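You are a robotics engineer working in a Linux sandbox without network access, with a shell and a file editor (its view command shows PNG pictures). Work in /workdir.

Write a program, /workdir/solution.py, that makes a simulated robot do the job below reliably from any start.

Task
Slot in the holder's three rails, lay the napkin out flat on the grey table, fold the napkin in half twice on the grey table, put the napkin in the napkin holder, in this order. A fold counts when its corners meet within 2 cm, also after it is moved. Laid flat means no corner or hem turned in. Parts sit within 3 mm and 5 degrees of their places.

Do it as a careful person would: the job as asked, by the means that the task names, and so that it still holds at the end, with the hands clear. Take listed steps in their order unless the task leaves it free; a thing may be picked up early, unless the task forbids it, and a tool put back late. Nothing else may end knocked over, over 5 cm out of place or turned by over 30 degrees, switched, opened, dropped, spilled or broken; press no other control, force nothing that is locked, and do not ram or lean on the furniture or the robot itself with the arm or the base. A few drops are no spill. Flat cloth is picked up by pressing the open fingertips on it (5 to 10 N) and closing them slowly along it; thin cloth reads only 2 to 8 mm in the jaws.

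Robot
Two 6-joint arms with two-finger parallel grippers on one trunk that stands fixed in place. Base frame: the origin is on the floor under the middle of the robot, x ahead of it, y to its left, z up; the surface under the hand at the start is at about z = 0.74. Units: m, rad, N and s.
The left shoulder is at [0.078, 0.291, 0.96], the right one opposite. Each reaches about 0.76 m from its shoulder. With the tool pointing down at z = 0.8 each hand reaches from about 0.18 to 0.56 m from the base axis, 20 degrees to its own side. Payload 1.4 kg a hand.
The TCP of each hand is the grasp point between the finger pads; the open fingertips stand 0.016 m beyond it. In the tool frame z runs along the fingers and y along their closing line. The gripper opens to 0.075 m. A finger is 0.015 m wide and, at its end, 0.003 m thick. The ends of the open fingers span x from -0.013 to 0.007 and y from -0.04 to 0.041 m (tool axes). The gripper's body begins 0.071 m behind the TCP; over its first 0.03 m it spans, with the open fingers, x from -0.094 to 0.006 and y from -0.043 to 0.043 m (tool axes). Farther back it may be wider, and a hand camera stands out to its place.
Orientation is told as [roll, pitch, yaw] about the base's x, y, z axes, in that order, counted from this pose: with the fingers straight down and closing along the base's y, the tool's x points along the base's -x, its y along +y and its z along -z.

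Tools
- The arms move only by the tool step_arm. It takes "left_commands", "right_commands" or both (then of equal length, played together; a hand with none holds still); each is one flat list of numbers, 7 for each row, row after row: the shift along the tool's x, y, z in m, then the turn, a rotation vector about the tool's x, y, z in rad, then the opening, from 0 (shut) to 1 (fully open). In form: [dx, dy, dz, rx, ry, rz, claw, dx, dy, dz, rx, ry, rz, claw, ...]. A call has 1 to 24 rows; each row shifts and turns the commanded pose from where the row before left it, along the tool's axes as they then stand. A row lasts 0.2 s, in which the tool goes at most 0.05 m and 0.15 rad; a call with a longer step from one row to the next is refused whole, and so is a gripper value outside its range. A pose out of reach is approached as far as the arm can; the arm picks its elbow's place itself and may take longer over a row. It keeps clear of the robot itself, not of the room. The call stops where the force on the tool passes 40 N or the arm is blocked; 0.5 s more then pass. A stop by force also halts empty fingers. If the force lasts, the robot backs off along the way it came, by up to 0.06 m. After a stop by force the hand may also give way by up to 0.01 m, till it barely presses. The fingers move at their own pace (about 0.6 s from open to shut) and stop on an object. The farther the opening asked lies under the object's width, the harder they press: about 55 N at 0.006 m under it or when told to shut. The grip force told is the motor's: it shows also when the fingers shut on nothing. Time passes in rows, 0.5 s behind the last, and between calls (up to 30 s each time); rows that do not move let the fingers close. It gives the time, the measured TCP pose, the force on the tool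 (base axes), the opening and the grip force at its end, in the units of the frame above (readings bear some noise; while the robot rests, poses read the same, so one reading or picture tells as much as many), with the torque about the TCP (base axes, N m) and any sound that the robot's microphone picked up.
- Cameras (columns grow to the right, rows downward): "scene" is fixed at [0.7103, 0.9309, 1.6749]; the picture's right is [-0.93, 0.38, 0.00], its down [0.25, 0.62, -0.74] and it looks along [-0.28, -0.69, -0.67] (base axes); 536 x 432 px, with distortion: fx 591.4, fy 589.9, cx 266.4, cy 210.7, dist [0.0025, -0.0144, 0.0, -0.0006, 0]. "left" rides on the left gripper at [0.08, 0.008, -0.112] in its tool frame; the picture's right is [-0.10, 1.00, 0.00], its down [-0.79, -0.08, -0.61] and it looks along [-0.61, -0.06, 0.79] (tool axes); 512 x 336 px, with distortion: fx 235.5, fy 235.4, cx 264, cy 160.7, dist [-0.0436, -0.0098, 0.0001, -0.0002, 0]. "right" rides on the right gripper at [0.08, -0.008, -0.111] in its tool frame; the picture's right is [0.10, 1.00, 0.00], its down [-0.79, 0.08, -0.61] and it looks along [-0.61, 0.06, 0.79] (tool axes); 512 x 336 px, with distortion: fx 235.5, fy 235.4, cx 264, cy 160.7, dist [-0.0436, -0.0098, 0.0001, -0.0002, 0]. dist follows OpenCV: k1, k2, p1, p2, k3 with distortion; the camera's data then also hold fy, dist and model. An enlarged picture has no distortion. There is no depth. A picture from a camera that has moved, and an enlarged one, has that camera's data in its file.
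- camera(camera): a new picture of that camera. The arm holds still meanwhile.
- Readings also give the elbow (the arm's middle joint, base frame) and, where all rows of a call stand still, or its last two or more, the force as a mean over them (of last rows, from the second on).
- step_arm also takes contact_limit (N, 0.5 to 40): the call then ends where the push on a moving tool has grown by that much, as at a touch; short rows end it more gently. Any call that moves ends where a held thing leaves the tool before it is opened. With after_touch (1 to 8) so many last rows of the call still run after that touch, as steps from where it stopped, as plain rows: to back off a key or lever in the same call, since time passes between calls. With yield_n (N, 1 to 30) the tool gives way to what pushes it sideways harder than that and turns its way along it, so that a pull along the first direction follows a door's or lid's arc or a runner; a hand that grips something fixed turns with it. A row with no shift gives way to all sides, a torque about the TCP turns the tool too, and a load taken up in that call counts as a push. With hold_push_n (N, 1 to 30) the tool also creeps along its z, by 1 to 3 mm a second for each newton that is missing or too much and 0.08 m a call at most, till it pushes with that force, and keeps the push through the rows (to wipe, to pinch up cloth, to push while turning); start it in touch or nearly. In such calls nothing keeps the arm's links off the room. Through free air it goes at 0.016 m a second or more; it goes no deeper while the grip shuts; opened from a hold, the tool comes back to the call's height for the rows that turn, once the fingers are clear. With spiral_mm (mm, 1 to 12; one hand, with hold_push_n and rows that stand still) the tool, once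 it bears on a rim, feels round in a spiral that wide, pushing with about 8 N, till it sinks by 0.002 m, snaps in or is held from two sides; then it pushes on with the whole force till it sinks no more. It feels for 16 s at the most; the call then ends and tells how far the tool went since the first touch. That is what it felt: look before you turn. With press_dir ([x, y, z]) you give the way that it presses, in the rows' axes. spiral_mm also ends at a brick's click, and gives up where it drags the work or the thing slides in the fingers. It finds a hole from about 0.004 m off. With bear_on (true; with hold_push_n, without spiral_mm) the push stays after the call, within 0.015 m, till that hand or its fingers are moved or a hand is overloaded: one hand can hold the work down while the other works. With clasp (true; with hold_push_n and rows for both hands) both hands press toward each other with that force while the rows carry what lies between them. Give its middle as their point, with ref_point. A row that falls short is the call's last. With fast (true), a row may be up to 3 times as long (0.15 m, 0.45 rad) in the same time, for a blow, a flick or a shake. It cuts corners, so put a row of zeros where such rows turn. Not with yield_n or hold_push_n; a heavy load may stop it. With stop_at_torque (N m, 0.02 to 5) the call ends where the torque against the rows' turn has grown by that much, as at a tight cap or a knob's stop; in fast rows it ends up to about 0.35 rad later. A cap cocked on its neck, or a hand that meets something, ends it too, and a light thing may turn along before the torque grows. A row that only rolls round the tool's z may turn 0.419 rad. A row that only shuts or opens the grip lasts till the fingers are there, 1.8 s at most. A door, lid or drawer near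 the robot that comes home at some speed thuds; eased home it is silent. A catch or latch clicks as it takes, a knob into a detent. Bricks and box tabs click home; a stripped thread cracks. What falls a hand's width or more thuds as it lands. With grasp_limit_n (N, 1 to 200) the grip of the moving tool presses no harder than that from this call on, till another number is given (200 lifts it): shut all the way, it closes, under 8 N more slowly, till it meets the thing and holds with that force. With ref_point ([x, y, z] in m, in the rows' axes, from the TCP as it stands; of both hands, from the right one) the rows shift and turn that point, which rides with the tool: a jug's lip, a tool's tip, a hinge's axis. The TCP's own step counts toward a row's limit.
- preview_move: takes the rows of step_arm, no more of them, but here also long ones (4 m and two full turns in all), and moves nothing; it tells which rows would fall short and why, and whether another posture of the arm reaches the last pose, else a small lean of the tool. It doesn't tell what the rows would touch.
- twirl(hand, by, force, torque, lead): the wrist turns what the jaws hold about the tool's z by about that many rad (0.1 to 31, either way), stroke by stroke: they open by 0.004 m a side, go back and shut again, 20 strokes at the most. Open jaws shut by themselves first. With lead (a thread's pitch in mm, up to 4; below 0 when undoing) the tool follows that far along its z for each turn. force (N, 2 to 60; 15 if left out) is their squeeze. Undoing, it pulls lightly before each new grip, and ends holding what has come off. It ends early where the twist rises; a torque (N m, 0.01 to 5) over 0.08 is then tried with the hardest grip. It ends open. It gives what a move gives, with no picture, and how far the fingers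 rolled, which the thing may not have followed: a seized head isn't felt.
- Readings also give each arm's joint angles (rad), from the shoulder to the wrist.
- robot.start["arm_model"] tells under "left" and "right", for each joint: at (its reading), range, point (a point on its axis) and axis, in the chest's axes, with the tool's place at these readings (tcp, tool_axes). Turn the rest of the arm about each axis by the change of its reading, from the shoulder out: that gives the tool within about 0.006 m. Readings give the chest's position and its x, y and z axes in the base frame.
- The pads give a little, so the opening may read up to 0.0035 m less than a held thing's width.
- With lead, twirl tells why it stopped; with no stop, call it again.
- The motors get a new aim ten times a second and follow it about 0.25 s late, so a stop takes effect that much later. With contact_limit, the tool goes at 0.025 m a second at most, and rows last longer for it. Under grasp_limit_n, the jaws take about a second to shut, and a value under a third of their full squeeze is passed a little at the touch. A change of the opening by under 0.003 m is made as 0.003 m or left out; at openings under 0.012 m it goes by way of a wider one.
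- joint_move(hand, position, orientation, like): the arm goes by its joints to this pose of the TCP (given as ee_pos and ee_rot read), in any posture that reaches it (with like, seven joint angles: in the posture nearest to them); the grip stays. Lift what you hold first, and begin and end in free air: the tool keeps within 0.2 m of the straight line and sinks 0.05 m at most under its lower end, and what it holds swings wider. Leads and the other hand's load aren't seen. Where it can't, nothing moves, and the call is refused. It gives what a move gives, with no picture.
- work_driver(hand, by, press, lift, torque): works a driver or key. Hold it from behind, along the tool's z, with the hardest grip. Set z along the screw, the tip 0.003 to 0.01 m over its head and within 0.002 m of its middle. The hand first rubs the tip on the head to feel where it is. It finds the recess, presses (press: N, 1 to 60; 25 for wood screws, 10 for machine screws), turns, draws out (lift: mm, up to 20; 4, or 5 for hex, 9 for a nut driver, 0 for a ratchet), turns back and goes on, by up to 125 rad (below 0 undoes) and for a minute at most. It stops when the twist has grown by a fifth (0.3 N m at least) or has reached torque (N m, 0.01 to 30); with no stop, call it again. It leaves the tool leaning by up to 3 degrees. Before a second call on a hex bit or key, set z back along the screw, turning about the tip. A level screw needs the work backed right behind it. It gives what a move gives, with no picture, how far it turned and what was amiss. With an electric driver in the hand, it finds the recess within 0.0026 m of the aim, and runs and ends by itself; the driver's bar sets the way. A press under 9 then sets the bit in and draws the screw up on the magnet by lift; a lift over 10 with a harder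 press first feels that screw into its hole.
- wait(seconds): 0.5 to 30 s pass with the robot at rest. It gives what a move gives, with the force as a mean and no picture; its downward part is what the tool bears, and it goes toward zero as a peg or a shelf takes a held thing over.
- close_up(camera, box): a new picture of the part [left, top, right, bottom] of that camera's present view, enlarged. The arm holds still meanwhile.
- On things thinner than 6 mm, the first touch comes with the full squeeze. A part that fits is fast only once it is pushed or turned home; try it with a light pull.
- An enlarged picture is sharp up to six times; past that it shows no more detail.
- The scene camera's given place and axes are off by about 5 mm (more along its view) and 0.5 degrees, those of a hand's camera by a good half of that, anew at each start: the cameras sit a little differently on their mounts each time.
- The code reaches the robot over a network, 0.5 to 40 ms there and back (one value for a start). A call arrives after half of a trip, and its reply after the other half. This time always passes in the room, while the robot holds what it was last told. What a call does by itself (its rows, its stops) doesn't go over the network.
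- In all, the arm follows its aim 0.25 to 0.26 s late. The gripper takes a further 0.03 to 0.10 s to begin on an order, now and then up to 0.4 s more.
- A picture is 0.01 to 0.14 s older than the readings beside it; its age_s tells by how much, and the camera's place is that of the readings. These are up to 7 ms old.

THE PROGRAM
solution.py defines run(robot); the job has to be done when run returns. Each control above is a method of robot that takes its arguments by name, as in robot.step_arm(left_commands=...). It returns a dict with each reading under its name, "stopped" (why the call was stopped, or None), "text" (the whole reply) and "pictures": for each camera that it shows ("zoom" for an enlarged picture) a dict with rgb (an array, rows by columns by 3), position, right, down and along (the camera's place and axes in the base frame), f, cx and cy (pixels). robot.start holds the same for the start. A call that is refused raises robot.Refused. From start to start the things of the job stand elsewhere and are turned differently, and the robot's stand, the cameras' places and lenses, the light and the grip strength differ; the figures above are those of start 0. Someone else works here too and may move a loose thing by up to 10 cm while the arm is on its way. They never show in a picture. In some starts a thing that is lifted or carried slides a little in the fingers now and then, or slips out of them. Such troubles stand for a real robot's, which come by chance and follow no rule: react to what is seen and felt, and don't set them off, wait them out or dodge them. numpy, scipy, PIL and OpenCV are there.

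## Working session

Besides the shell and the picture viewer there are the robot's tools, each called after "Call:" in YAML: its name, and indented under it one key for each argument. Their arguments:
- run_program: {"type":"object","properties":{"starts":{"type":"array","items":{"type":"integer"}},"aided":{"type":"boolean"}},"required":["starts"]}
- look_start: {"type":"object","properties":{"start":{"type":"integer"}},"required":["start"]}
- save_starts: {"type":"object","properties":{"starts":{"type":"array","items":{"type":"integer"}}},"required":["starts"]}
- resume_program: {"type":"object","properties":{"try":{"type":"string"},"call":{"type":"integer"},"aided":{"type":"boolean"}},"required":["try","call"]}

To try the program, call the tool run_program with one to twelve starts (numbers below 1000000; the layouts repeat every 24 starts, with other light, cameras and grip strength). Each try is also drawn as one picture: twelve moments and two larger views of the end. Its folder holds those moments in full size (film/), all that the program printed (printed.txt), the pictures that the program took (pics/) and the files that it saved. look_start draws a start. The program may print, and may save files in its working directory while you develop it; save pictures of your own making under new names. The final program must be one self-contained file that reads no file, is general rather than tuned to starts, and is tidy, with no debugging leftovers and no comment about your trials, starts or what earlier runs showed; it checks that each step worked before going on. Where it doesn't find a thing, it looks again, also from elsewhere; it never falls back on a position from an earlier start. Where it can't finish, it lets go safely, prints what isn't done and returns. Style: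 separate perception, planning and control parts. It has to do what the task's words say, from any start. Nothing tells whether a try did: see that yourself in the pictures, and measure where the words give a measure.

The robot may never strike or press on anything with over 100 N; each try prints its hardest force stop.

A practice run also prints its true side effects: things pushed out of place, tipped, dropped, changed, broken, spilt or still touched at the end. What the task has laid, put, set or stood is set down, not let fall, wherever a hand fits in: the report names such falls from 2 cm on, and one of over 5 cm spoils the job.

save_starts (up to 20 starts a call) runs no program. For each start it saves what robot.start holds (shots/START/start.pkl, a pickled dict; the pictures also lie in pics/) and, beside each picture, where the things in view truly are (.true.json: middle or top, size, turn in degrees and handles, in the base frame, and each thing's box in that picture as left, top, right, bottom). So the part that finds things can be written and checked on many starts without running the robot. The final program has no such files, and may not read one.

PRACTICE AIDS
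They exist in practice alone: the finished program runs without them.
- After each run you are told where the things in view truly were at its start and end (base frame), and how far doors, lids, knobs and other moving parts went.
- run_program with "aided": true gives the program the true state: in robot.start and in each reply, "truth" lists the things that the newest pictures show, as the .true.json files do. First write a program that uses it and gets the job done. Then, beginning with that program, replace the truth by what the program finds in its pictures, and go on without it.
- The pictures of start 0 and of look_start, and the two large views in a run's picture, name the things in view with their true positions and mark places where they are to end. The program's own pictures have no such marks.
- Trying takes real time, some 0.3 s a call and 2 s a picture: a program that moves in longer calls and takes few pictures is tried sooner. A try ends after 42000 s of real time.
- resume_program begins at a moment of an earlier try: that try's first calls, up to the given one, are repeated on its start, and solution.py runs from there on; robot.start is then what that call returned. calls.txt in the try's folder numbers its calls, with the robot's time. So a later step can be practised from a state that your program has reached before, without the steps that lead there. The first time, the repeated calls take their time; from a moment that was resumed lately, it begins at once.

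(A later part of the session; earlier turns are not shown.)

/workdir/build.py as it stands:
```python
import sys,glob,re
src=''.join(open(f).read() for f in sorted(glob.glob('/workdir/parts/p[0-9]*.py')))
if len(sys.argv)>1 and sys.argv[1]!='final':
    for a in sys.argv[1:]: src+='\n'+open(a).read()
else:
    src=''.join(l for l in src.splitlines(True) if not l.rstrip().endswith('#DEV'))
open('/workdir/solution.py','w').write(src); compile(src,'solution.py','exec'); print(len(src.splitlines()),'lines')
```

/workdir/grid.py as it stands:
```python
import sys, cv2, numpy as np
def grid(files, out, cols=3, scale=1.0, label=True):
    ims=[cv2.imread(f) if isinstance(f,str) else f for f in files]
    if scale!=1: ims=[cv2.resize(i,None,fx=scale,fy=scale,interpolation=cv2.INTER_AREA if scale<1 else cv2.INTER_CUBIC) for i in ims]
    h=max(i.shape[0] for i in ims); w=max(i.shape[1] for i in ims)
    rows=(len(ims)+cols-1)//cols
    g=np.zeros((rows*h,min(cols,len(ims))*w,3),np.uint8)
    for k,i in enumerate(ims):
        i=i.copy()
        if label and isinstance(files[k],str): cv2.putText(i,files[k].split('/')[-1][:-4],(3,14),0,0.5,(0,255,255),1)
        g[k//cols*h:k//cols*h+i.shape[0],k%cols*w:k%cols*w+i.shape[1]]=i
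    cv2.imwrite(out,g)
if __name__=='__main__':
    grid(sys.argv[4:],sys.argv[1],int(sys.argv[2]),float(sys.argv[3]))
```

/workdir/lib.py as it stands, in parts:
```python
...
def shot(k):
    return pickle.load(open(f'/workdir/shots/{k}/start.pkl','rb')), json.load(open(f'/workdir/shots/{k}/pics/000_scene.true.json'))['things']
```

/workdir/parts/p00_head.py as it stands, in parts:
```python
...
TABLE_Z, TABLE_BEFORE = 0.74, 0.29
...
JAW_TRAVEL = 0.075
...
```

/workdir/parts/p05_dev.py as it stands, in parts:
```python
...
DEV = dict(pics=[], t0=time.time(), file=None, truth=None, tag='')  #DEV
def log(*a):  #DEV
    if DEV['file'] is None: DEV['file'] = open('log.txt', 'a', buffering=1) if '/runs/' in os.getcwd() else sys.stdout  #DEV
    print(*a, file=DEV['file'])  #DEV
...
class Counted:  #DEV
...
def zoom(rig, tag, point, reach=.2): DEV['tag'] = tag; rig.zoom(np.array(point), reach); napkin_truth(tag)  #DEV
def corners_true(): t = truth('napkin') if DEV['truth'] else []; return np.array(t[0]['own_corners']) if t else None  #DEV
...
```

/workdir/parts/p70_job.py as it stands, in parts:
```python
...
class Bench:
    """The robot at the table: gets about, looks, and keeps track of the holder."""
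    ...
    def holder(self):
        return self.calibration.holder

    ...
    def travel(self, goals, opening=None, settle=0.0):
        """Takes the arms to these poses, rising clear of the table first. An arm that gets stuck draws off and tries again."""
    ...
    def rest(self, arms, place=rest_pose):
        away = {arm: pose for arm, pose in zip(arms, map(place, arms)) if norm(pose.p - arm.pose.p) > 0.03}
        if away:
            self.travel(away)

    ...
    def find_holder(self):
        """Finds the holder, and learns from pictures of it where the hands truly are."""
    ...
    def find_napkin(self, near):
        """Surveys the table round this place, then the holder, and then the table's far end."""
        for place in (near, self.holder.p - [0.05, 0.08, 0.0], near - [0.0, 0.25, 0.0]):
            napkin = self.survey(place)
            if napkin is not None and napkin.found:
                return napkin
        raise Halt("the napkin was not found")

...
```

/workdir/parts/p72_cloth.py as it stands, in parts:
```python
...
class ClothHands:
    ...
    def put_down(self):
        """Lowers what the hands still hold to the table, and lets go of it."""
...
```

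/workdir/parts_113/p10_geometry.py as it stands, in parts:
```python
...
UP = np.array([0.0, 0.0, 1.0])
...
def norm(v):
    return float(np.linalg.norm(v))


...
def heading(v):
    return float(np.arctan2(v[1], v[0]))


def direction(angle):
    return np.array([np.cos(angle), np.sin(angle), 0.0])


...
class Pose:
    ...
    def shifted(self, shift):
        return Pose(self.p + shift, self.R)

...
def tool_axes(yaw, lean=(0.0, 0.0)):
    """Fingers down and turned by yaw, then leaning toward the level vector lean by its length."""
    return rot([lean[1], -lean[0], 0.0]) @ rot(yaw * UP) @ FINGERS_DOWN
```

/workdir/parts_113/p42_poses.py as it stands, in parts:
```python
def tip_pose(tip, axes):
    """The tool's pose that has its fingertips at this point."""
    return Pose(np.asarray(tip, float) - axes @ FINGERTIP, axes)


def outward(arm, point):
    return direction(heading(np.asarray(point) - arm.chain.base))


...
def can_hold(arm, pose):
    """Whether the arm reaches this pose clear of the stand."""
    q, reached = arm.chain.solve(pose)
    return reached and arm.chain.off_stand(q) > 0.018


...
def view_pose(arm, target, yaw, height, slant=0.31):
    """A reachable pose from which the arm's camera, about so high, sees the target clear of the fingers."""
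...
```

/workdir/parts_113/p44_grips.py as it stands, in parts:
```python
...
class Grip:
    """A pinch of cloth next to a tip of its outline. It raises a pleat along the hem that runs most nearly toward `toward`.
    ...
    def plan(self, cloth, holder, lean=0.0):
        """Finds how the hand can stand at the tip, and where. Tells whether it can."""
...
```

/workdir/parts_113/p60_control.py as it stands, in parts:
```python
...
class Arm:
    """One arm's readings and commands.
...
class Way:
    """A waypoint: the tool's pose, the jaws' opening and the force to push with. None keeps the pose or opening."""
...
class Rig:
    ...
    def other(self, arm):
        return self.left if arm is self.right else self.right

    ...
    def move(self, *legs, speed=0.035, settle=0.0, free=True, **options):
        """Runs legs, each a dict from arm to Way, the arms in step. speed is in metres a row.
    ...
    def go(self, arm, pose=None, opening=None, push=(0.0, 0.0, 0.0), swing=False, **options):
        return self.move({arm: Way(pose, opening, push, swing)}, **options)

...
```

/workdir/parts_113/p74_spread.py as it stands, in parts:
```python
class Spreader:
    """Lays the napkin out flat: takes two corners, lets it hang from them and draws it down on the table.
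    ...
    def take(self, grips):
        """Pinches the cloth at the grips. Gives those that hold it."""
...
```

```bash
cd /workdir && cat parts/p60* expc.py exp.py lib.py
```

```text
# =============================================================================
# Control: the arms
# =============================================================================

class Halt(Exception):
    """A step that cannot be finished."""


class Arm:
    """One arm's readings and commands.

    goal is where the tool is meant to be. The pose that the robot is told, aim, leads it by
    what the joints' friction takes, and by what a wanted push on the work takes."""

    BEHIND = np.array([-10, -27, -13, -16, -15, -18]) * 1e-3
    AHEAD = np.array([10, 20, 15, 13, 15, 18]) * 1e-3
    PLAY = np.array([3.2, 1.1, 0.0, 1.6, 2.5, 3.7]) * 1e-3
    STIFFNESS = np.array([80.0, 80.0, 80.0, 10.0, 10.0, 10.0])

    def __init__(self, name, start):
        self.name, self.side = name, 1 if name == "left" else -1
        chest = Pose(start["chest position"], np.array(start["chest axes"]).T)
        self.told = self.chain = Chain(start["arm_model"][name], chest)
        tool = Pose(start[name + "_ee_pos"], Rotation.from_euler("xyz", start[name + "_ee_rot"]).as_matrix() @ FINGERS_DOWN)
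        self.told_mount = self.mount = tool.inverse() @ View(start["pictures"][name]).pose
        self.opening, self.lead = JAW_TRAVEL, np.zeros(6)
        self.read(start)
        self.restart()

    def read(self, reply):
        self.motors = np.array(reply[self.name + "_joint angles"])[Chain.MOVING]
        self.width = reply[self.name + "_gripper_width"]
        self.squeeze = reply[self.name + "_gripper_force"]

    def read_camera(self, camera):
        """Takes the joint angles from the pose that is told with a picture."""
        tool, slopes = self.told.jacobian(self.motors)
        error = tool.error_to(camera @ self.told_mount.inverse())
        self.motors = self.motors + np.linalg.lstsq(slopes, error, rcond=1e-3)[0]

    def calibrate(self, offsets, mount):
        self.chain = self.told.offset_by(offsets)
        self.mount = self.told_mount.turned(mount[3:]).shifted(mount[:3])
        self.goal = self.chain.forward(self.goal_q)

    @property
    def q(self):
        return self.motors - self.PLAY * np.clip(self.lead / self.AHEAD, -1, 1)

    @property
    def pose(self):
        return self.chain.forward(self.q)

    def restart(self):
        """Takes the command to lie where the arm is."""
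        self.aim_q, self.lead, self.push = self.motors, np.zeros(6), np.zeros(3)
        self.stay()

    def stay(self):
        """Makes the place that the arm has got to its goal."""
        self.goal_q, self.goal = self.q, self.pose

    def advance(self, q, push):
        """Moves the goal on to these joint angles, and gives the aim that brings the arm there."""
        self.lead = np.clip(self.lead + 5 * (q - self.goal_q), self.BEHIND, self.AHEAD)
        (self.goal, slopes), self.goal_q, self.push = self.chain.jacobian(q), q, push
        return q + self.lead + slopes[:3].T @ push / self.STIFFNESS

    def trim(self):
        """The aim that takes out what is left of the error in free air."""
        error = self.goal_q - self.q
        lag = np.clip(self.aim_q - self.q, 1.6 * self.BEHIND, 1.6 * self.AHEAD)
        lead = np.where(error > 0, np.maximum(lag, 0.8 * self.AHEAD), np.minimum(lag, 0.8 * self.BEHIND))
        self.lead = np.where(np.abs(error) > 0.0015, lead, lag - error)
        return self.goal_q + self.lead

    @property
    def tip(self):
        return self.pose @ FINGERTIP

    @property
    def miss(self):
        return self.goal @ FINGERTIP - self.tip


class Way:
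    """A waypoint: the tool's pose, the jaws' opening and the force to push with. None keeps the pose or opening."""

    def __init__(self, pose=None, opening=None, push=(0.0, 0.0, 0.0), swing=False):
        self.pose, self.opening, self.push, self.swing = pose, opening, np.array(push, float), swing


class Rig:
    """The robot's arms and cameras."""

    def __init__(self, robot):
        self.robot = robot
        self.arms = {name: Arm(name, robot.start) for name in HANDS}
        self.left, self.right = self.arms["left"], self.arms["right"]
        self.grey = {name: View(picture).grey for name, picture in robot.start["pictures"].items()}
        self.scene, self.scene_error = View(robot.start["pictures"]["scene"]), Pose()
        self.reply = robot.start

    def other(self, arm):
        return self.left if arm is self.right else self.right

    def read(self, reply):
        self.reply = reply
        for arm in self.arms.values():
            arm.read(reply)

    def look(self, camera, box=None):
        if box is None:
            reply = self.robot.camera(camera=camera)
        else:
            reply = self.robot.close_up(camera=camera, box=[int(v) for v in box])
        picture = reply["pictures"][camera if box is None else "zoom"]
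        view = View(picture, self.grey[camera])
        if camera in self.arms:
            arm = self.arms[camera]
            arm.read_camera(view.pose)
            view.pose = arm.pose @ arm.mount
            view.mark_fingers(arm.pose, arm.width)
        else:
            view.pose = self.scene_error @ view.pose
        for arm in self.arms.values():
            if arm.name != camera:
                view.mark_balls(arm.chain.body(arm.q))
        record(self, camera, picture, reply, view)  #DEV
        return view

    def zoom(self, point, reach, camera="scene", view=None):
        """An enlarged picture of the level square that reaches so far round the point. A hand's camera needs its present view."""
        view = view or self.scene
        pixels = view.project(box_corners(point, (reach, reach, 0.0)))
        low = np.clip(pixels.min(axis=0), 0, view.size - 41)
        return self.look(camera, np.r_[low, np.clip(pixels.max(axis=0), low + 40, view.size - 1)])

    def move(self, *legs, speed=0.035, settle=0.0, free=True, **options):
        """Runs legs, each a dict from arm to Way, the arms in step. speed is in metres a row.

        With settle, it corrects the end till it is that near. A move in free air that falls short
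        is tried once more. Tells whether it ran to its end."""
        tracks = {arm: [] for arm in self.arms.values() if any(arm in leg for leg in legs)}
        for number, leg in enumerate(legs):
            count = max(self.rows_for(arm, way, speed) for arm, way in leg.items())
            parts = np.arange(1, count + 1) / count
            if number == len(legs) - 1 and count > 1:
                parts = np.r_[parts[:-1], 1 - 0.3 / count, 1.0]
            for arm, track in tracks.items():
                track += self.track(arm, leg.get(arm, Way(push=arm.push)), parts)
        ends = {arm: Way(arm.goal, arm.opening) for arm in tracks}
        done = self.play(tracks, **options)
        if free and not done and not self.reply["stopped"]:
            done = self.move(ends, speed=speed, free=False)
        if done and settle:
            self.settle(list(tracks), settle)
        return done

    def go(self, arm, pose=None, opening=None, push=(0.0, 0.0, 0.0), swing=False, **options):
        return self.move({arm: Way(pose, opening, push, swing)}, **options)

    def settle(self, arms, within, tries=3):
        for _ in range(tries):
            off = [arm for arm in arms if norm(arm.miss) > within or arm.goal.gap(arm.pose)[1] > 8 * within]
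            if not off:
                return
            self.play({arm: [(arm.trim(), arm.opening)] for arm in off})

    @staticmethod
    def rows_for(arm, way, speed):
        q = arm.goal_q if way.pose is None else arm.chain.solve(way.pose, None if way.swing else arm.goal_q)[0]
        shift, turn = arm.goal.gap(arm.chain.forward(q))
        turn = max(turn, np.abs(q - arm.goal_q).max() * (1.0 if way.swing else 0.5))
        jaws = 0.0 if way.opening is None else abs(way.opening - arm.opening)
        return int(np.ceil(max(shift / speed, turn / min(0.13, 6 * speed), norm(way.push - arm.push) / 4,
                               jaws / speed if speed < 0.01 else 0.0, 0.5)))

    @staticmethod
    def track(arm, way, parts):
        """The aims and openings of one leg: straight, or by the joints if it is a swing."""
        begin, begin_q, push, opening = arm.goal, arm.goal_q, arm.push, arm.opening
        end = begin if way.pose is None else way.pose
        end_q = arm.chain.solve(end)[0] if way.swing else None
        arm.opening = opening if way.opening is None else float(np.clip(way.opening, 0, JAW_TRAVEL))
        rows = []
        for part in parts:
            if way.swing:
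                q = begin_q + part * (end_q - begin_q)
            else:
                q = arm.chain.solve(begin.toward(end, part), arm.goal_q)[0]
                if part == 1 and norm(arm.chain.forward(q) @ FINGERTIP - end @ FINGERTIP) > .004: log('UNREACHED', arm.name, end.p, arm.chain.forward(q).gap(end))  #DEV
            rows.append((arm.advance(q, push + part * (way.push - push)), opening + part * (arm.opening - opening)))
        return rows

    def play(self, tracks, **options):
        """Sends tracks of (aim, opening) as rows that keep to the robot's limits."""
        rows = {arm: [] for arm in tracks}
        last = {arm: arm.aim_q for arm in tracks}
        for aims in zip(*tracks.values()):
            gaps = [arm.told.forward(last[arm]).gap(arm.told.forward(q)) for arm, (q, _) in zip(tracks, aims)]
            count = int(np.ceil(max(max(shift / 0.047, turn / 0.143, 0.5) for shift, turn in gaps)))
            for arm, (q, opening) in zip(tracks, aims):
                for before, after in zip(np.linspace(last[arm], q, count + 1), np.linspace(last[arm], q, count + 1)[1:]):
                    step = arm.told.forward(before).inverse() @ arm.told.forward(after)
                    rows[arm].append((after, [*step.p, *rotvec(step.R), opening / JAW_TRAVEL]))
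                last[arm] = q
        for first in range(0, len(next(iter(rows.values()))), 24):
            chunks = {arm: rows[arm][first:first + 24] for arm in rows}
            self.read(self.robot.step_arm(**{arm.name + "_commands": [float(v) for _, row in chunk for v in row]
                                             for arm, chunk in chunks.items()}, **options))
            for arm, chunk in chunks.items():
                arm.aim_q = chunk[-1][0]
            trace(self, chunks)  #DEV
            if self.reply["stopped"]:
                for arm in chunks:
                    arm.restart()
                return False
            short = [arm for arm in chunks if arm.name + " hand out of reach" in self.reply["text"]]
            if short:
                for arm in chunks:
                    arm.restart()
                    self.resync(arm)
                return False
        return True

    def resync(self, arm):
        """Sets the robot's command to where the arm is. Tells whether the robot took that."""
        try:
            reply = self.robot.joint_move(hand=arm.name, position=self.reply[arm.name + "_ee_pos"],
                                          orientation=self.reply[arm.name + "_ee_rot"], like=self.reply[arm.name + "_joint angles"])
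        except self.robot.Refused:
            log('  RESYNC refused')  #DEV
            return False
        arm.restart()
        self.read(reply)
        log('  RESYNC', arm.name, ((arm.aim_q - arm.motors) * 1000).round(), self.reply['time_s'], self.reply['text'][:200] if self.reply['stopped'] else '')  #DEV
        return True

    def renew(self, arm):
        """Commands an arm in free air anew, if it rests farther from its goal than friction accounts for."""
        goal = arm.goal
        if (np.abs(arm.goal_q - arm.q) > 1.2 * arm.AHEAD).any() and self.resync(arm):
            self.go(arm, goal, free=False)
def scoop_axes(psi,th,side): return tool_axes(psi+side*np.pi/2,th*direction(psi))
def low_pose(low,axes,opening):
    up=axes[:,1]*np.sign(axes[2,1]); return tip_pose(low+(opening/2+0.003)*up,axes)
def guarded(f):
    def run(robot):
        try: f(robot)
        except KeyboardInterrupt: log('watchdog')
        except Exception:
            import traceback; log('ERROR',traceback.format_exc())
    return run
import glob
def from_half(robot,run='104',which=0):
    f=sorted(glob.glob(f'/workdir/runs/{run}_start{start_number()}/ck_half_*.pkl'),key=lambda s:int(s.split('_')[-1][:-4]))[which]
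    b,extra=restore(Bench,robot,f); DEV['limit']=700; DEV['judge']=lambda *a:True
    F=Folder(b); place=half_place(b.holder); c=F.crease=object.__new__(CreasePoses); left=b.rig.left
    c.end=place@flat_pose([0.0,-HALF_SIDE/2,0.0],np.pi/2)
    hs=[(c.end@Pose([c.BITE-.003,0,.012],rot([0,-t,0]))).inverse()@left.goal for t in np.arange(-4,12)*.1]
    c.holds={left:min(hs,key=lambda h:abs(h.R[2,1]))}
    return b,F,Sheet(place,HALVED)
def from_quarter(robot,f):
    b,extra=restore(Bench,robot,'/workdir/runs/'+f); DEV['limit']=700; DEV['judge']=lambda *a:True
    return b,Folder(b),Sheet(Pose(*extra['frame']),QUARTERED)
def crease_shot(rig,crease,tag):
    DEV['tag']='w-'+tag; v=rig.look('left'); DEV['tag']='c-'+tag; rig.zoom(rig.left.tip*[1,1,0]+[0,0,TABLE_Z+.01],.05,'left',v); zoom(rig,'z-'+tag,crease@[.03,-.02,.01],.09)
    log('HEM',tag,rig.left.width,(crease.inverse() @ np.array([*corners_true(), rig.left.tip, rig.right.tip]) * 1000).round().astype(int).tolist())
@guarded
def run(robot):
    robot=Counted(robot); DEV['limit']=1500; DEV['truth']=robot.start.get('truth')
    b=Bench(robot); b.find_holder(); sheet=Spreader(b).lay_flat(); F=Folder(b); H=F.hands; rig=b.rig
    def ends(arm):
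        DEV['tag']='t'; rig.look('scene'); c=corners_true(); e=c[np.argsort(arm.side*c[:,1])[2:]]; return e[np.argsort(e[:,0])]
    for arm in (rig.right,rig.left):
        sheet=b.see_sheet(sheet.frame,SPREAD); sheet=Sheet(sheet.frame,SPREAD)
        inset=-F.INSET*arm.side*sheet.frame.R[:,1]
        outside=pinch_pose(arm,sheet.at(0,arm.side)+inset,heading(inset),0.0,b.holder)[0]
        b.rest([rig.other(arm)]); middle=F.find_middle(arm,sheet,outside); e=ends(arm); off=at_height(middle-e.mean(0),0)
        log('EXP off',arm.name,(off*1000).round(),e.mean(0))
        T=[(t,0,.3,8,.045) for t in (0,-.02,.02,-.04,.04,-.06)]
        if arm is rig.right: T+=[(t,0,.3,14,.045) for t in (0,-.03,.03)]+[(t,0,0.,8,.045) for t in (0,-.03,.03)]+[(-.015,d,.3,8,.045) for d in (-.005,.005)]
        for tilt,dx,lean,press,op in T:
            along=unit(at_height(e[1]-e[0],0)); across=np.cross(UP,along)
            pose=pinch_pose(arm,at_height(e.mean(0),TABLE_Z)+off+dx*along-F.INSET*arm.side*across,heading(along)-np.pi/2,0.,b.holder,lean-.1*(arm.side>0))[0]
            if pose is None: log('EXP none'); continue
            pose=tilted(pose,tilt); H.PRESS=press
            if norm(arm.tip-pose.p)>.08: b.travel({arm:hovering(pose)},op)
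            rig.go(arm,pose.shifted(.015*UP),op,speed=.025,settle=.002)
            st=H.touch_down({arm:pose}); H.rock(st); t0=np.degrees(arm.pose.R[2,1]); p0=arm.tip
            rig.move({arm:Way(arm.goal,op-.018,-.9*press*UP)},{arm:Way(push=-.85*press*UP)},speed=.009,free=False)
            e1=ends(arm); log('EXP',arm.name[0],f'tilt {tilt:+.2f} dx {dx*1000:.0f} lean {lean} F {press} read {t0:+.1f}>{np.degrees(arm.pose.R[2,1]):+.1f} slip {(p0-pose@FINGERTIP)@along*1000:+.0f} move {(arm.tip-p0)@along*1000:+.0f} z {(p0[2]-TABLE_Z)*1000:.0f} ->',((e1-e)@along*1000).round())
            rig.move({arm:Way(opening=op,push=-.9*press*UP)},{arm:Way(push=-.85*press*UP)},speed=.009,free=False)
            arm.stay(); rig.go(arm,arm.goal.shifted(.02*UP)); e=ends(arm)
    b.rest(b.arms)
import glob,pickle,json,sys,time,os
src=''.join(open(f).read() for f in sorted(glob.glob('/workdir/parts/p[0-9]*.py')))
exec(compile(src,'all_parts','exec'))
from grid import grid
np.set_printoptions(precision=4, suppress=True, linewidth=170)
def big(v,s=1): return cv2.resize(v.rgb[...,::-1].copy(),None,fx=s,fy=s,interpolation=cv2.INTER_CUBIC)
def dots(im,P,col,s=1,r=1):
    for p in np.reshape(P,(-1,2)): cv2.circle(im,tuple((((p+.5)*s-.5)*16).astype(int)),int(r*16),col,-1,cv2.LINE_AA,4)
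def text(im,t,y=14): cv2.putText(im,t,(3,y),0,0.5,(0,0,0),3); cv2.putText(im,t,(3,y),0,0.5,(0,255,255),1)
def load(f):
    d=pickle.load(open(f,'rb')); d['pic']['rgb']=cv2.imdecode(d['pic']['rgb'],1)[...,::-1].copy(); d['view']=View(d['pic'],d['grey']); d['file']=f
    d['pose']={h:Pose(d['r'][h+'_ee_pos'],Rotation.from_euler('xyz',d['r'][h+'_ee_rot']).as_matrix()@FINGERS_DOWN) for h in HANDS}
    if 'cal' in d: d['view'].pose=Pose(*d['cal']); d['pose']={h:Pose(*d['tools'][h]) for h in HANDS}
    if d['cam']!='scene': d['view'].mark_fingers(d['pose'][d['cam']],d['r'][d['cam']+'_gripper_width'])
    if 'fingers' in d: d['view'].hidden=np.unpackbits(d['fingers']).reshape(d['view'].light.shape)>0
    return d
def recs(run): return [load(f) for f in sorted(glob.glob(f'/workdir/runs/{run}/rec/*.pkl'))]
def shot(k):
    return pickle.load(open(f'/workdir/shots/{k}/start.pkl','rb')), json.load(open(f'/workdir/shots/{k}/pics/000_scene.true.json'))['things']
```

```bash
cd /workdir && cp -r parts parts_114 && sed -n 89,95p parts/p10* && cat > t80.py <<'E'
from lib import *
s,_=shot(1000); L,R=Arm('left',s),Arm('right',s)
print(L.chain.low,L.chain.high)
for h in (0.48,0.40,0.3):
  for y in (-0.3,-0.15,0.0):
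    print('h',h,'y',y)
    tip=np.array([0.38,y,TABLE_Z+h]); out=outward(L,tip)
    for lean in (0,0.4,0.7,1.0,1.3,1.57):
        row=''
        for yaw in np.arange(-3.0,3.01,0.5):
            p=tip_pose(tip,tool_axes(heading(out)+yaw,lean*out)); row+='#' if can_hold(L,p) else '.'
        print('  ',lean,row,end='')
    print()
E
python t80.py
```

```text
def flat_pose(point, yaw):
    return Pose(point, rot(yaw * UP))


def tool_axes(yaw, lean=(0.0, 0.0)):
    """Fingers down and turned by yaw, then leaning toward the level vector lean by its length."""
    return rot([lean[1], -lean[0], 0.0]) @ rot(yaw * UP) @ FINGERS_DOWN
[-2.5331 -1.4759  0.49   -1.4859  0.0849 -1.9795] [2.9694 1.9995 3.0043 1.4859 3.0567 1.9795]
h 0.48 y -0.3
   0 .............   0.4 .............   0.7 .............   1.0 .............   1.3 .............   1.57 ...#######...
h 0.48 y -0.15
   0 .............   0.4 .............   0.7 .............   1.0 ..#.......#..   1.3 ..#########..   1.57 ...#######...
h 0.48 y 0.0
   0 .............   0.4 .............   0.7 .............   1.0 ..#########..   1.3 ..#########..   1.57 ...#######...
h 0.4 y -0.3
   0 .............   0.4 .............   0.7 .............   1.0 .............   1.3 ..#########..   1.57 ...#######...
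h 0.4 y -0.15
   0 .............   0.4 .............   0.7 ..#.......#..   1.0 ..#########..   1.3 ..#########..   1.57 ...#######...
h 0.4 y 0.0
   0 .............   0.4 .............   0.7 ..#########..   1.0 ..#########..   1.3 ..#########..   1.57 ...#######...
h 0.3 y -0.3
   0 .............   0.4 .............   0.7 .............   1.0 ..##.....##..   1.3 ..#########..   1.57 ...#######...
h 0.3 y -0.15
   0 .............   0.4 .............   0.7 ..#########..   1.0 ..#########..   1.3 ..#########..   1.57 ...#######...
h 0.3 y 0.0
   0 .............   0.4 ..#########..   0.7 ..#########..   1.0 ..#########..   1.3 ..#########..   1.57 ...#######...
```

```bash
cd /workdir && cat > exp.py <<'E'
def dangle_pose(arm,tip,roll):
    out=outward(arm,tip)
    poses=[tip_pose(tip,tool_axes(heading(out)+roll,lean*out)) for lean in np.arange(0,1.7,.1)]
    return next((p for p,n in zip(poses[1:],poses) if can_hold(arm,n)),poses[-1])
@guarded
def run(robot):
    robot=Counted(robot); DEV['limit']=900; DEV['truth']=robot.start.get('truth')
    b=Bench(robot); b.find_holder(); S=Spreader(b); rig=b.rig; H=S.hands
    napkin=b.find_napkin(S.middle); c=corners_true(); held=[]
    for corner in napkin.corners:
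        if np.linalg.norm((c-corner.point)[:,:2],axis=1).min()>.025: continue
        for arm in b.arms:
            g=Grip(arm,corner,outward(arm,corner.point),Grip.NARROW)
            if not held and g.plan(napkin.mask,b.holder):
                b.rest([rig.other(arm)]); held=S.take([g])
        if held: break
    arm=held[0].arm; other=rig.other(arm)
    y0=-.25 if arm is rig.left else min(b.holder.p[1]-.2,.05)
    rig.go(arm,arm.goal.shifted(.1*UP))
    for roll in (0,1.,-1.,1.9,-1.9):
        top=np.array([.38,y0,TABLE_Z+.48])
        b.rest([other])
        b.travel({arm:dangle_pose(arm,top,roll)})
        look=tip_pose([.36,y0-arm.side*.26,TABLE_Z+.14],tool_axes(arm.side*1.2,.9*direction(arm.side*1.2)))
        zoom(rig,'z-hang',top-.26*UP,.2); log('EXP hang',arm.name,roll,arm.width,((corners_true()-arm.tip)*1000).round().astype(int).tolist())
        rig.move(*[{arm:Way(dangle_pose(arm,top+[0,arm.side*dy,-dz],roll))} for dy,dz in ((.03,.05),(.13,.14),(.23,.23),(.36,.34))],speed=.025,free=False)
        p=view_pose(other,np.array([.38,y0+arm.side*.17,TABLE_Z]),-other.side*np.pi/2,.33,.3)
        b.travel({other:p},JAW_TRAVEL); DEV['tag']='trail'; rig.look(other.name); zoom(rig,'z-trail',[.38,y0+arm.side*.2,TABLE_Z+.03],.2)
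        log('EXP trail',((corners_true()-[.38,y0,TABLE_Z])*1000).round().astype(int).tolist())
    H.put_down()
E
python build.py expc.py exp.py
```

```text
3049 lines
```

Call:
run_program:
  starts: [179,180,181,182]
  aided: true

```text
start 179: the program ran to its end; ended at 166 s after 93 calls; force stops 0; side effects: none; picture: runs/115_start179/film.png
truly, at the start (base frame, m): rhinestone rail middle [0.286, 0.272, 0.752], turned -87.0 degrees; rhinestone rail middle [0.337, 0.311, 0.752], turned -88.0 degrees; rhinestone rail middle [0.38, 0.295, 0.752], turned -88.0 degrees; napkin middle [0.44, -0.113, 0.756], its own corners [[0.479, -0.082, 0.741], [0.528, -0.141, 0.742], [0.477, -0.198, 0.742], [0.338, -0.049, 0.741]], 27% lying open; grey table top [0.595, -0.02, 0.74], turned -90.0 degrees; napkin holder top [0.54, 0.255, 0.748], turned -90.0 degrees; napkin holder middle [0.54, 0.255, 0.766], turned -90.0 degrees; little drawer middle [0.344, 0.505, 0.755], turned -90.0 degrees
truly, at the end (base frame, m): rhinestone rail middle [0.286, 0.272, 0.752], turned -87.0 degrees; rhinestone rail middle [0.337, 0.311, 0.752], turned -88.0 degrees; rhinestone rail middle [0.38, 0.295, 0.752], turned -88.0 degrees; napkin middle [0.357, -0.021, 0.75], its own corners [[0.359, -0.018, 0.741], [0.339, -0.229, 0.743], [0.352, -0.052, 0.746], [0.362, 0.154, 0.741]], 52% lying open; grey table top [0.595, -0.02, 0.74], turned -90.0 degrees; napkin holder top [0.54, 0.255, 0.748], turned -90.0 degrees; napkin holder middle [0.54, 0.255, 0.766], turned -90.0 degrees; little drawer middle [0.499, 0.465, 0.755], turned -90.0 degrees; little drawer middle [0.344, 0.505, 0.755], turned -90.0 degrees
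truly, parts that move: brown carton left bottom flap turns from 90 (shut) to 0 (open) degrees: 0 at the start, 0 to 0 on the way, 0 at the end; brown carton left wall turns from 90 (shut) to 0 (open) degrees: 2 at the start, 2 to 2 on the way, 2 at the end; brown carton left top flap turns from 90 (shut) to 0 (open) degrees: 0 at the start, 0 to 0 on the way, 0 at the end; brown carton front bottom flap turns from 90 (shut) to 0 (open) degrees: 0 at the start, 0 to 0 on the way, 0 at the end

start 180: the program ran to its end; ended at 163 s after 86 calls; force stops 0; side effects: none; picture: runs/115_start180/film.png
truly, at the start (base frame, m): rhinestone rail middle [0.295, 0.217, 0.752], turned -94.0 degrees; rhinestone rail middle [0.351, 0.216, 0.752], turned -90.0 degrees; rhinestone rail middle [0.256, 0.222, 0.752], turned 88.0 degrees; napkin middle [0.469, -0.187, 0.756], its own corners [[0.496, -0.141, 0.741], [0.572, -0.163, 0.755], [0.533, -0.271, 0.741], [0.351, -0.172, 0.741]], 31% lying open; grey table top [0.595, -0.02, 0.74], turned -90.0 degrees; napkin holder top [0.54, 0.255, 0.748], turned -90.0 degrees; napkin holder middle [0.54, 0.255, 0.766], turned -90.0 degrees; little drawer middle [0.344, 0.505, 0.755], turned -90.0 degrees; little drawer middle [0.499, 0.465, 0.755], turned -90.0 degrees; little drawer middle [0.344, 0.63, 0.755], turned -90.0 degrees
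truly, at the end (base frame, m): rhinestone rail middle [0.295, 0.217, 0.752], turned -94.0 degrees; rhinestone rail middle [0.351, 0.216, 0.752], turned -90.0 degrees; rhinestone rail middle [0.256, 0.222, 0.752], turned 88.0 degrees; napkin middle [0.373, -0.236, 0.751], its own corners [[0.42, -0.103, 0.741], [0.332, -0.158, 0.743], [0.351, -0.298, 0.782], [0.402, -0.149, 0.753]], 19% lying open; grey table top [0.595, -0.02, 0.74], turned -90.0 degrees; napkin holder top [0.54, 0.255, 0.748], turned -90.0 degrees; red tape gun middle [0.449, -0.526, 0.769], turned 10.0 degrees; napkin holder middle [0.54, 0.255, 0.766], turned -90.0 degrees; brown carton left top flap middle [0.533, -0.715, 0.748], turned to 0.0 degrees (shut 90.0, open 0.0)
truly, parts that move: brown carton left bottom flap turns from 90 (shut) to 0 (open) degrees: 0 at the start, 0 to 0 on the way, 0 at the end; brown carton front bottom flap turns from 90 (shut) to 0 (open) degrees: 0 at the start, 0 to 0 on the way, 0 at the end; brown carton left wall turns from 90 (shut) to 0 (open) degrees: 2 at the start, 2 to 2 on the way, 2 at the end; brown carton left top flap turns from 90 (shut) to 0 (open) degrees: 0 at the start, 0 to 0 on the way, 0 at the end

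start 181: the program ran to its end; ended at 177 s after 93 calls; force stops 0; side effects: none; picture: runs/115_start181/film.png
truly, at the start (base frame, m): rhinestone rail middle [0.239, 0.177, 0.752], turned -90.0 degrees; rhinestone rail middle [0.28, 0.152, 0.752], turned -97.0 degrees; rhinestone rail middle [0.328, 0.134, 0.752], turned -90.0 degrees; napkin middle [0.487, -0.246, 0.756], its own corners [[0.535, -0.216, 0.741], [0.566, -0.258, 0.759], [0.491, -0.382, 0.741], [0.373, -0.174, 0.741]], 33% lying open; grey table top [0.545, -0.12, 0.74], turned -90.0 degrees; napkin holder top [0.49, 0.155, 0.748], turned -90.0 degrees; napkin holder middle [0.49, 0.155, 0.766], turned -90.0 degrees; little drawer middle [0.449, 0.365, 0.755], turned -90.0 degrees; little drawer middle [0.294, 0.405, 0.755], turned -90.0 degrees
truly, at the end (base frame, m): rhinestone rail middle [0.239, 0.177, 0.752], turned -90.0 degrees; rhinestone rail middle [0.28, 0.152, 0.752], turned -97.0 degrees; rhinestone rail middle [0.328, 0.134, 0.752], turned -90.0 degrees; napkin middle [0.389, -0.274, 0.752], its own corners [[0.414, -0.099, 0.741], [0.379, -0.286, 0.741], [0.386, -0.378, 0.756], [0.378, -0.202, 0.767]], 32% lying open; grey table top [0.545, -0.12, 0.74], turned -90.0 degrees; napkin holder top [0.49, 0.155, 0.748], turned -90.0 degrees; red tape gun middle [0.399, -0.626, 0.769], turned 10.0 degrees; napkin holder middle [0.49, 0.155, 0.766], turned -90.0 degrees; brown carton left wall middle [0.395, -0.815, 0.748], turned to 2.0 degrees (shut 90.0, open 0.0); brown carton left bottom flap middle [0.308, -0.815, 0.748], turned to 0.0 degrees (shut 90.0, open 0.0); brown carton left top flap middle [0.483, -0.815, 0.748], turned to 0.0 degrees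 (shut 90.0, open 0.0)
truly, parts that move: brown carton left bottom flap turns from 90 (shut) to 0 (open) degrees: 0 at the start, 0 to 0 on the way, 0 at the end; brown carton left wall turns from 90 (shut) to 0 (open) degrees: 2 at the start, 2 to 2 on the way, 2 at the end; brown carton left top flap turns from 90 (shut) to 0 (open) degrees: 0 at the start, 0 to 0 on the way, 0 at the end

start 182: the program ran to its end; ended at 167 s after 95 calls; force stops 0; side effects: none; picture: runs/115_start182/film.png
truly, at the start (base frame, m): rhinestone rail middle [0.247, 0.337, 0.752], turned -85.0 degrees; rhinestone rail middle [0.286, 0.304, 0.752], turned -91.0 degrees; rhinestone rail middle [0.329, 0.334, 0.752], turned -96.0 degrees; napkin middle [0.494, -0.053, 0.756], its own corners [[0.527, -0.009, 0.741], [0.588, -0.065, 0.741], [0.495, -0.142, 0.743], [0.367, -0.024, 0.741]], 32% lying open; grey table top [0.545, 0.03, 0.74], turned -90.0 degrees; napkin holder top [0.49, 0.305, 0.748], turned -90.0 degrees; napkin holder middle [0.49, 0.305, 0.766], turned -90.0 degrees; little drawer middle [0.449, 0.515, 0.755], turned -90.0 degrees; little drawer middle [0.294, 0.555, 0.755], turned -90.0 degrees
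truly, at the end (base frame, m): rhinestone rail middle [0.247, 0.337, 0.752], turned -85.0 degrees; rhinestone rail middle [0.286, 0.304, 0.752], turned -91.0 degrees; rhinestone rail middle [0.329, 0.334, 0.752], turned -96.0 degrees; napkin middle [0.329, -0.021, 0.752], its own corners [[0.407, 0.028, 0.757], [0.302, -0.195, 0.751], [0.362, -0.073, 0.741], [0.352, 0.156, 0.741]], 43% lying open; grey table top [0.545, 0.03, 0.74], turned -90.0 degrees; napkin holder top [0.49, 0.305, 0.748], turned -90.0 degrees; napkin holder middle [0.49, 0.305, 0.766], turned -90.0 degrees; little drawer middle [0.449, 0.515, 0.755], turned -90.0 degrees; red tape gun middle [0.399, -0.476, 0.769], turned 10.0 degrees
truly, parts that move: brown carton left bottom flap turns from 90 (shut) to 0 (open) degrees: 0 at the start, 0 to 0 on the way, 0 at the end; brown carton left wall turns from 90 (shut) to 0 (open) degrees: 2 at the start, 2 to 2 on the way, 2 at the end; brown carton front bottom flap turns from 90 (shut) to 0 (open) degrees: 0 at the start, 0 to 0 on the way, 0 at the end; brown carton left top flap turns from 90 (shut) to 0 (open) degrees: 0 at the start, 0 to 0 on the way, 0 at the end
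```

```bash
cd /workdir && grep -h "EXP\|ERROR\|watchdog\|UNREACH" runs/115_*/log.txt | cut -c1-200; cat sv.py grid.py; for d in runs/115_*; do grep "t=" $d/log.txt | tail -1 | cut -c1-40; done
```

```text
EXP hang left 0 0.0022 [[-6, -27, -257], [28, -68, -386], [-58, -15, -270], [-18, -15, -23]]
EXP trail [[-2, 203, 11], [96, 75, 3], [-51, 185, 1], [-24, 363, 104]]
EXP hang left 1.0 0.0022 [[4, -19, -272], [60, -30, -394], [-40, -36, -276], [-22, -20, -17]]
EXP trail [[-11, 197, 13], [117, 128, 3], [-65, 181, 1], [-15, 344, 120]]
EXP hang left -1.0 0.0022 [[-1, -12, -244], [51, -41, -384], [-51, -1, -287], [-20, 0, -40]]
EXP trail [[-21, 201, 22], [18, 45, 4], [-52, 227, 1], [-14, 378, 105]]
EXP hang left 1.9 0.0022 [[20, -43, -261], [14, 49, -417], [-43, -2, -293], [-7, -32, -10]]
EXP trail [[13, 203, 20], [2, 146, 3], [-8, 180, 8], [0, 346, 115]]
EXP hang left -1.9 0.0022 [[-14, 4, -263], [-52, -94, -410], [-19, -11, -315], [8, 8, -34]]
EXP trail [[-21, 233, 1], [-42, 20, 3], [-27, 198, 5], [-1, 377, 112]]
EXP hang right 0 0.0024 [[34, 5, -347], [-44, 12, -232], [-1, -14, -6], [3, 51, -236]]
EXP trail [[59, -135, 1], [-19, -278, 1], [-17, -382, 132], [-4, -172, 1]]
EXP hang right 1.0 0.0024 [[-29, 78, -347], [-8, -19, -237], [11, 5, 3], [-65, 16, -258]]
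EXP trail [[16, -80, 1], [8, -257, 1], [9, -379, 138], [-51, -203, 1]]
EXP hang right -1.0 0.0021 [[39, -1, -348], [-21, 38, -231], [-24, -9, -17], [26, 27, -243]]
EXP trail [[36, -163, 2], [-62, -238, 1], [-30, -360, 127], [15, -200, 2]]
EXP hang right 1.9 0.0024 [[-66, -4, -352], [20, 23, -231], [3, 21, 10], [20, -26, -257]]
EXP trail [[-45, -160, 1], [36, -244, 1], [19, -359, 137], [-72, -272, 1]]
EXP hang right -1.9 0.0021 [[37, 13, -351], [-62, 31, -228], [-33, 7, -15], [-2, 63, -251]]
EXP trail [[38, -152, 1], [-48, -214, 4], [-21, -343, 125], [21, -198, 14]]
EXP hang right 0 0.0018 [[-74, 71, -387], [37, 78, -273], [15, -5, -36], [22, -21, -261]]
EXP trail [[-16, -15, 11], [86, -197, 1], [-14, -359, 112], [-42, -216, 10]]
EXP hang right 1.0 0.0018 [[20, -15, -408], [-65, 100, -279], [32, -6, -18], [31, 42, -266]]
EXP trail [[18, -95, 1], [74, -153, 1], [3, -371, 109], [-5, -218, 6]]
EXP hang right -1.0 0.0021 [[-40, 42, -399], [1, -64, -282], [1, 10, -39], [-24, -14, -262]]
EXP trail [[-49, -79, 1], [14, -258, 1], [-4, -335, 111], [-22, -205, 25]]
EXP hang right 1.9 0.0018 [[24, -18, -416], [40, 65, -296], [33, 2, -12], [14, -30, -265]]
EXP trail [[26, -88, 1], [36, -100, 1], [26, -371, 116], [-21, -206, 1]]
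EXP hang right -1.9 0.0018 [[-11, 31, -408], [-15, -50, -297], [-4, 29, -28], [-3, 50, -261]]
EXP trail [[33, -53, 1], [-1, -241, 0], [20, -327, 115], [-3, -151, 27]]
EXP hang left 0 0.0019 [[29, -4, -263], [65, -16, -380], [-5, -12, -241], [7, -25, -31]]
EXP trail [[-26, 251, 3], [48, 151, 0], [-18, 199, 1], [-9, 372, 104]]
EXP hang left 1.0 0.0019 [[22, -45, -269], [42, 37, -386], [-53, -43, -253], [-4, -30, -22]]
EXP trail [[10, 196, 1], [37, 144, 1], [-17, 177, 1], [-12, 350, 105]]
EXP hang left -1.0 0.0019 [[-26, 11, -251], [14, -73, -380], [15, 29, -289], [7, -8, -45]]
EXP trail [[-18, 215, 1], [0, 43, 17], [4, 242, 1], [-9, 380, 110]]
EXP hang left 1.9 0.002 [[69, -102, -235], [-22, 46, -398], [13, -18, -305], [1, -36, -4]]
EXP trail [[46, 195, 11], [-12, 144, 4], [18, 197, 1], [12, 338, 111]]
EXP hang left -1.9 0.0019 [[83, 20, -254], [-63, -51, -389], [-11, -32, -304], [34, 1, -25]]
EXP trail [[23, 278, 19], [-78, 53, 10], [-19, 177, 1], [14, 385, 111]]
# python sv.py run cam tagprefix cols scale [crop l,t,r,b] [slice]
from lib import *
import re
ims=[]; os.system('rm -f view/a.png')
for run in sum([sorted(glob.glob('runs/'+g)) for g in sys.argv[1].split(',')],[]):
  for cam in sys.argv[2].split(','):
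    L=[m for m in re.findall(r'  pic (\d+) (\w+) (\S+)',open(run+'/log.txt').read()) if m[1]==cam and any(m[2].startswith(t) for t in sys.argv[3].split(','))]
    for n,c,t in eval('L[%s]'%(sys.argv[7] if len(sys.argv)>7 else ':')):
        d=pickle.load(open(f'{run}/rec/{int(n):03d}.pkl','rb')); im=cv2.imdecode(d['pic']['rgb'],1); sc=float(sys.argv[5])
        if c=='scene': im=cv2.resize(im,(512,412))[38:374]
        if len(sys.argv)>6 and sys.argv[6]!='-': l,t0,r,bm=eval(sys.argv[6]); im=im[t0:bm,l:r]
        im=cv2.resize(im,None,fx=sc,fy=sc,interpolation=cv2.INTER_AREA if sc<1 else cv2.INTER_CUBIC); text(im,f"{run.split('start')[-1]}:{n} {t}"); ims.append(im)
grid(ims,'view/a.png',int(sys.argv[4])); print(len(ims))
import sys, cv2, numpy as np
def grid(files, out, cols=3, scale=1.0, label=True):
    ims=[cv2.imread(f) if isinstance(f,str) else f for f in files]
    if scale!=1: ims=[cv2.resize(i,None,fx=scale,fy=scale,interpolation=cv2.INTER_AREA if scale<1 else cv2.INTER_CUBIC) for i in ims]
    h=max(i.shape[0] for i in ims); w=max(i.shape[1] for i in ims)
    rows=(len(ims)+cols-1)//cols
    g=np.zeros((rows*h,min(cols,len(ims))*w,3),np.uint8)
    for k,i in enumerate(ims):
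        i=i.copy()
        if label and isinstance(files[k],str): cv2.putText(i,files[k].split('/')[-1][:-4],(3,14),0,0.5,(0,255,255),1)
        g[k//cols*h:k//cols*h+i.shape[0],k%cols*w:k%cols*w+i.shape[1]]=i
    cv2.imwrite(out,g)
if __name__=='__main__':
    grid(sys.argv[4:],sys.argv[1],int(sys.argv[2]),float(sys.argv[3]))
    t=165.9 real=314 l n=7 tip=[374.6 11
    t=163.5 real=369 r n=7 tip=[ 373.8 -
    t=176.7 real=329 r n=7 tip=[ 375.  -
    t=166.9 real=292 l n=7 tip=[371.6 11
```

```bash
cd /workdir && python sv.py '115_*' scene z-hang 5 0.62 && cp view/a.png view/b.png && python sv.py '115_*' left,right trail 5 0.62
```

```text
20
20
```

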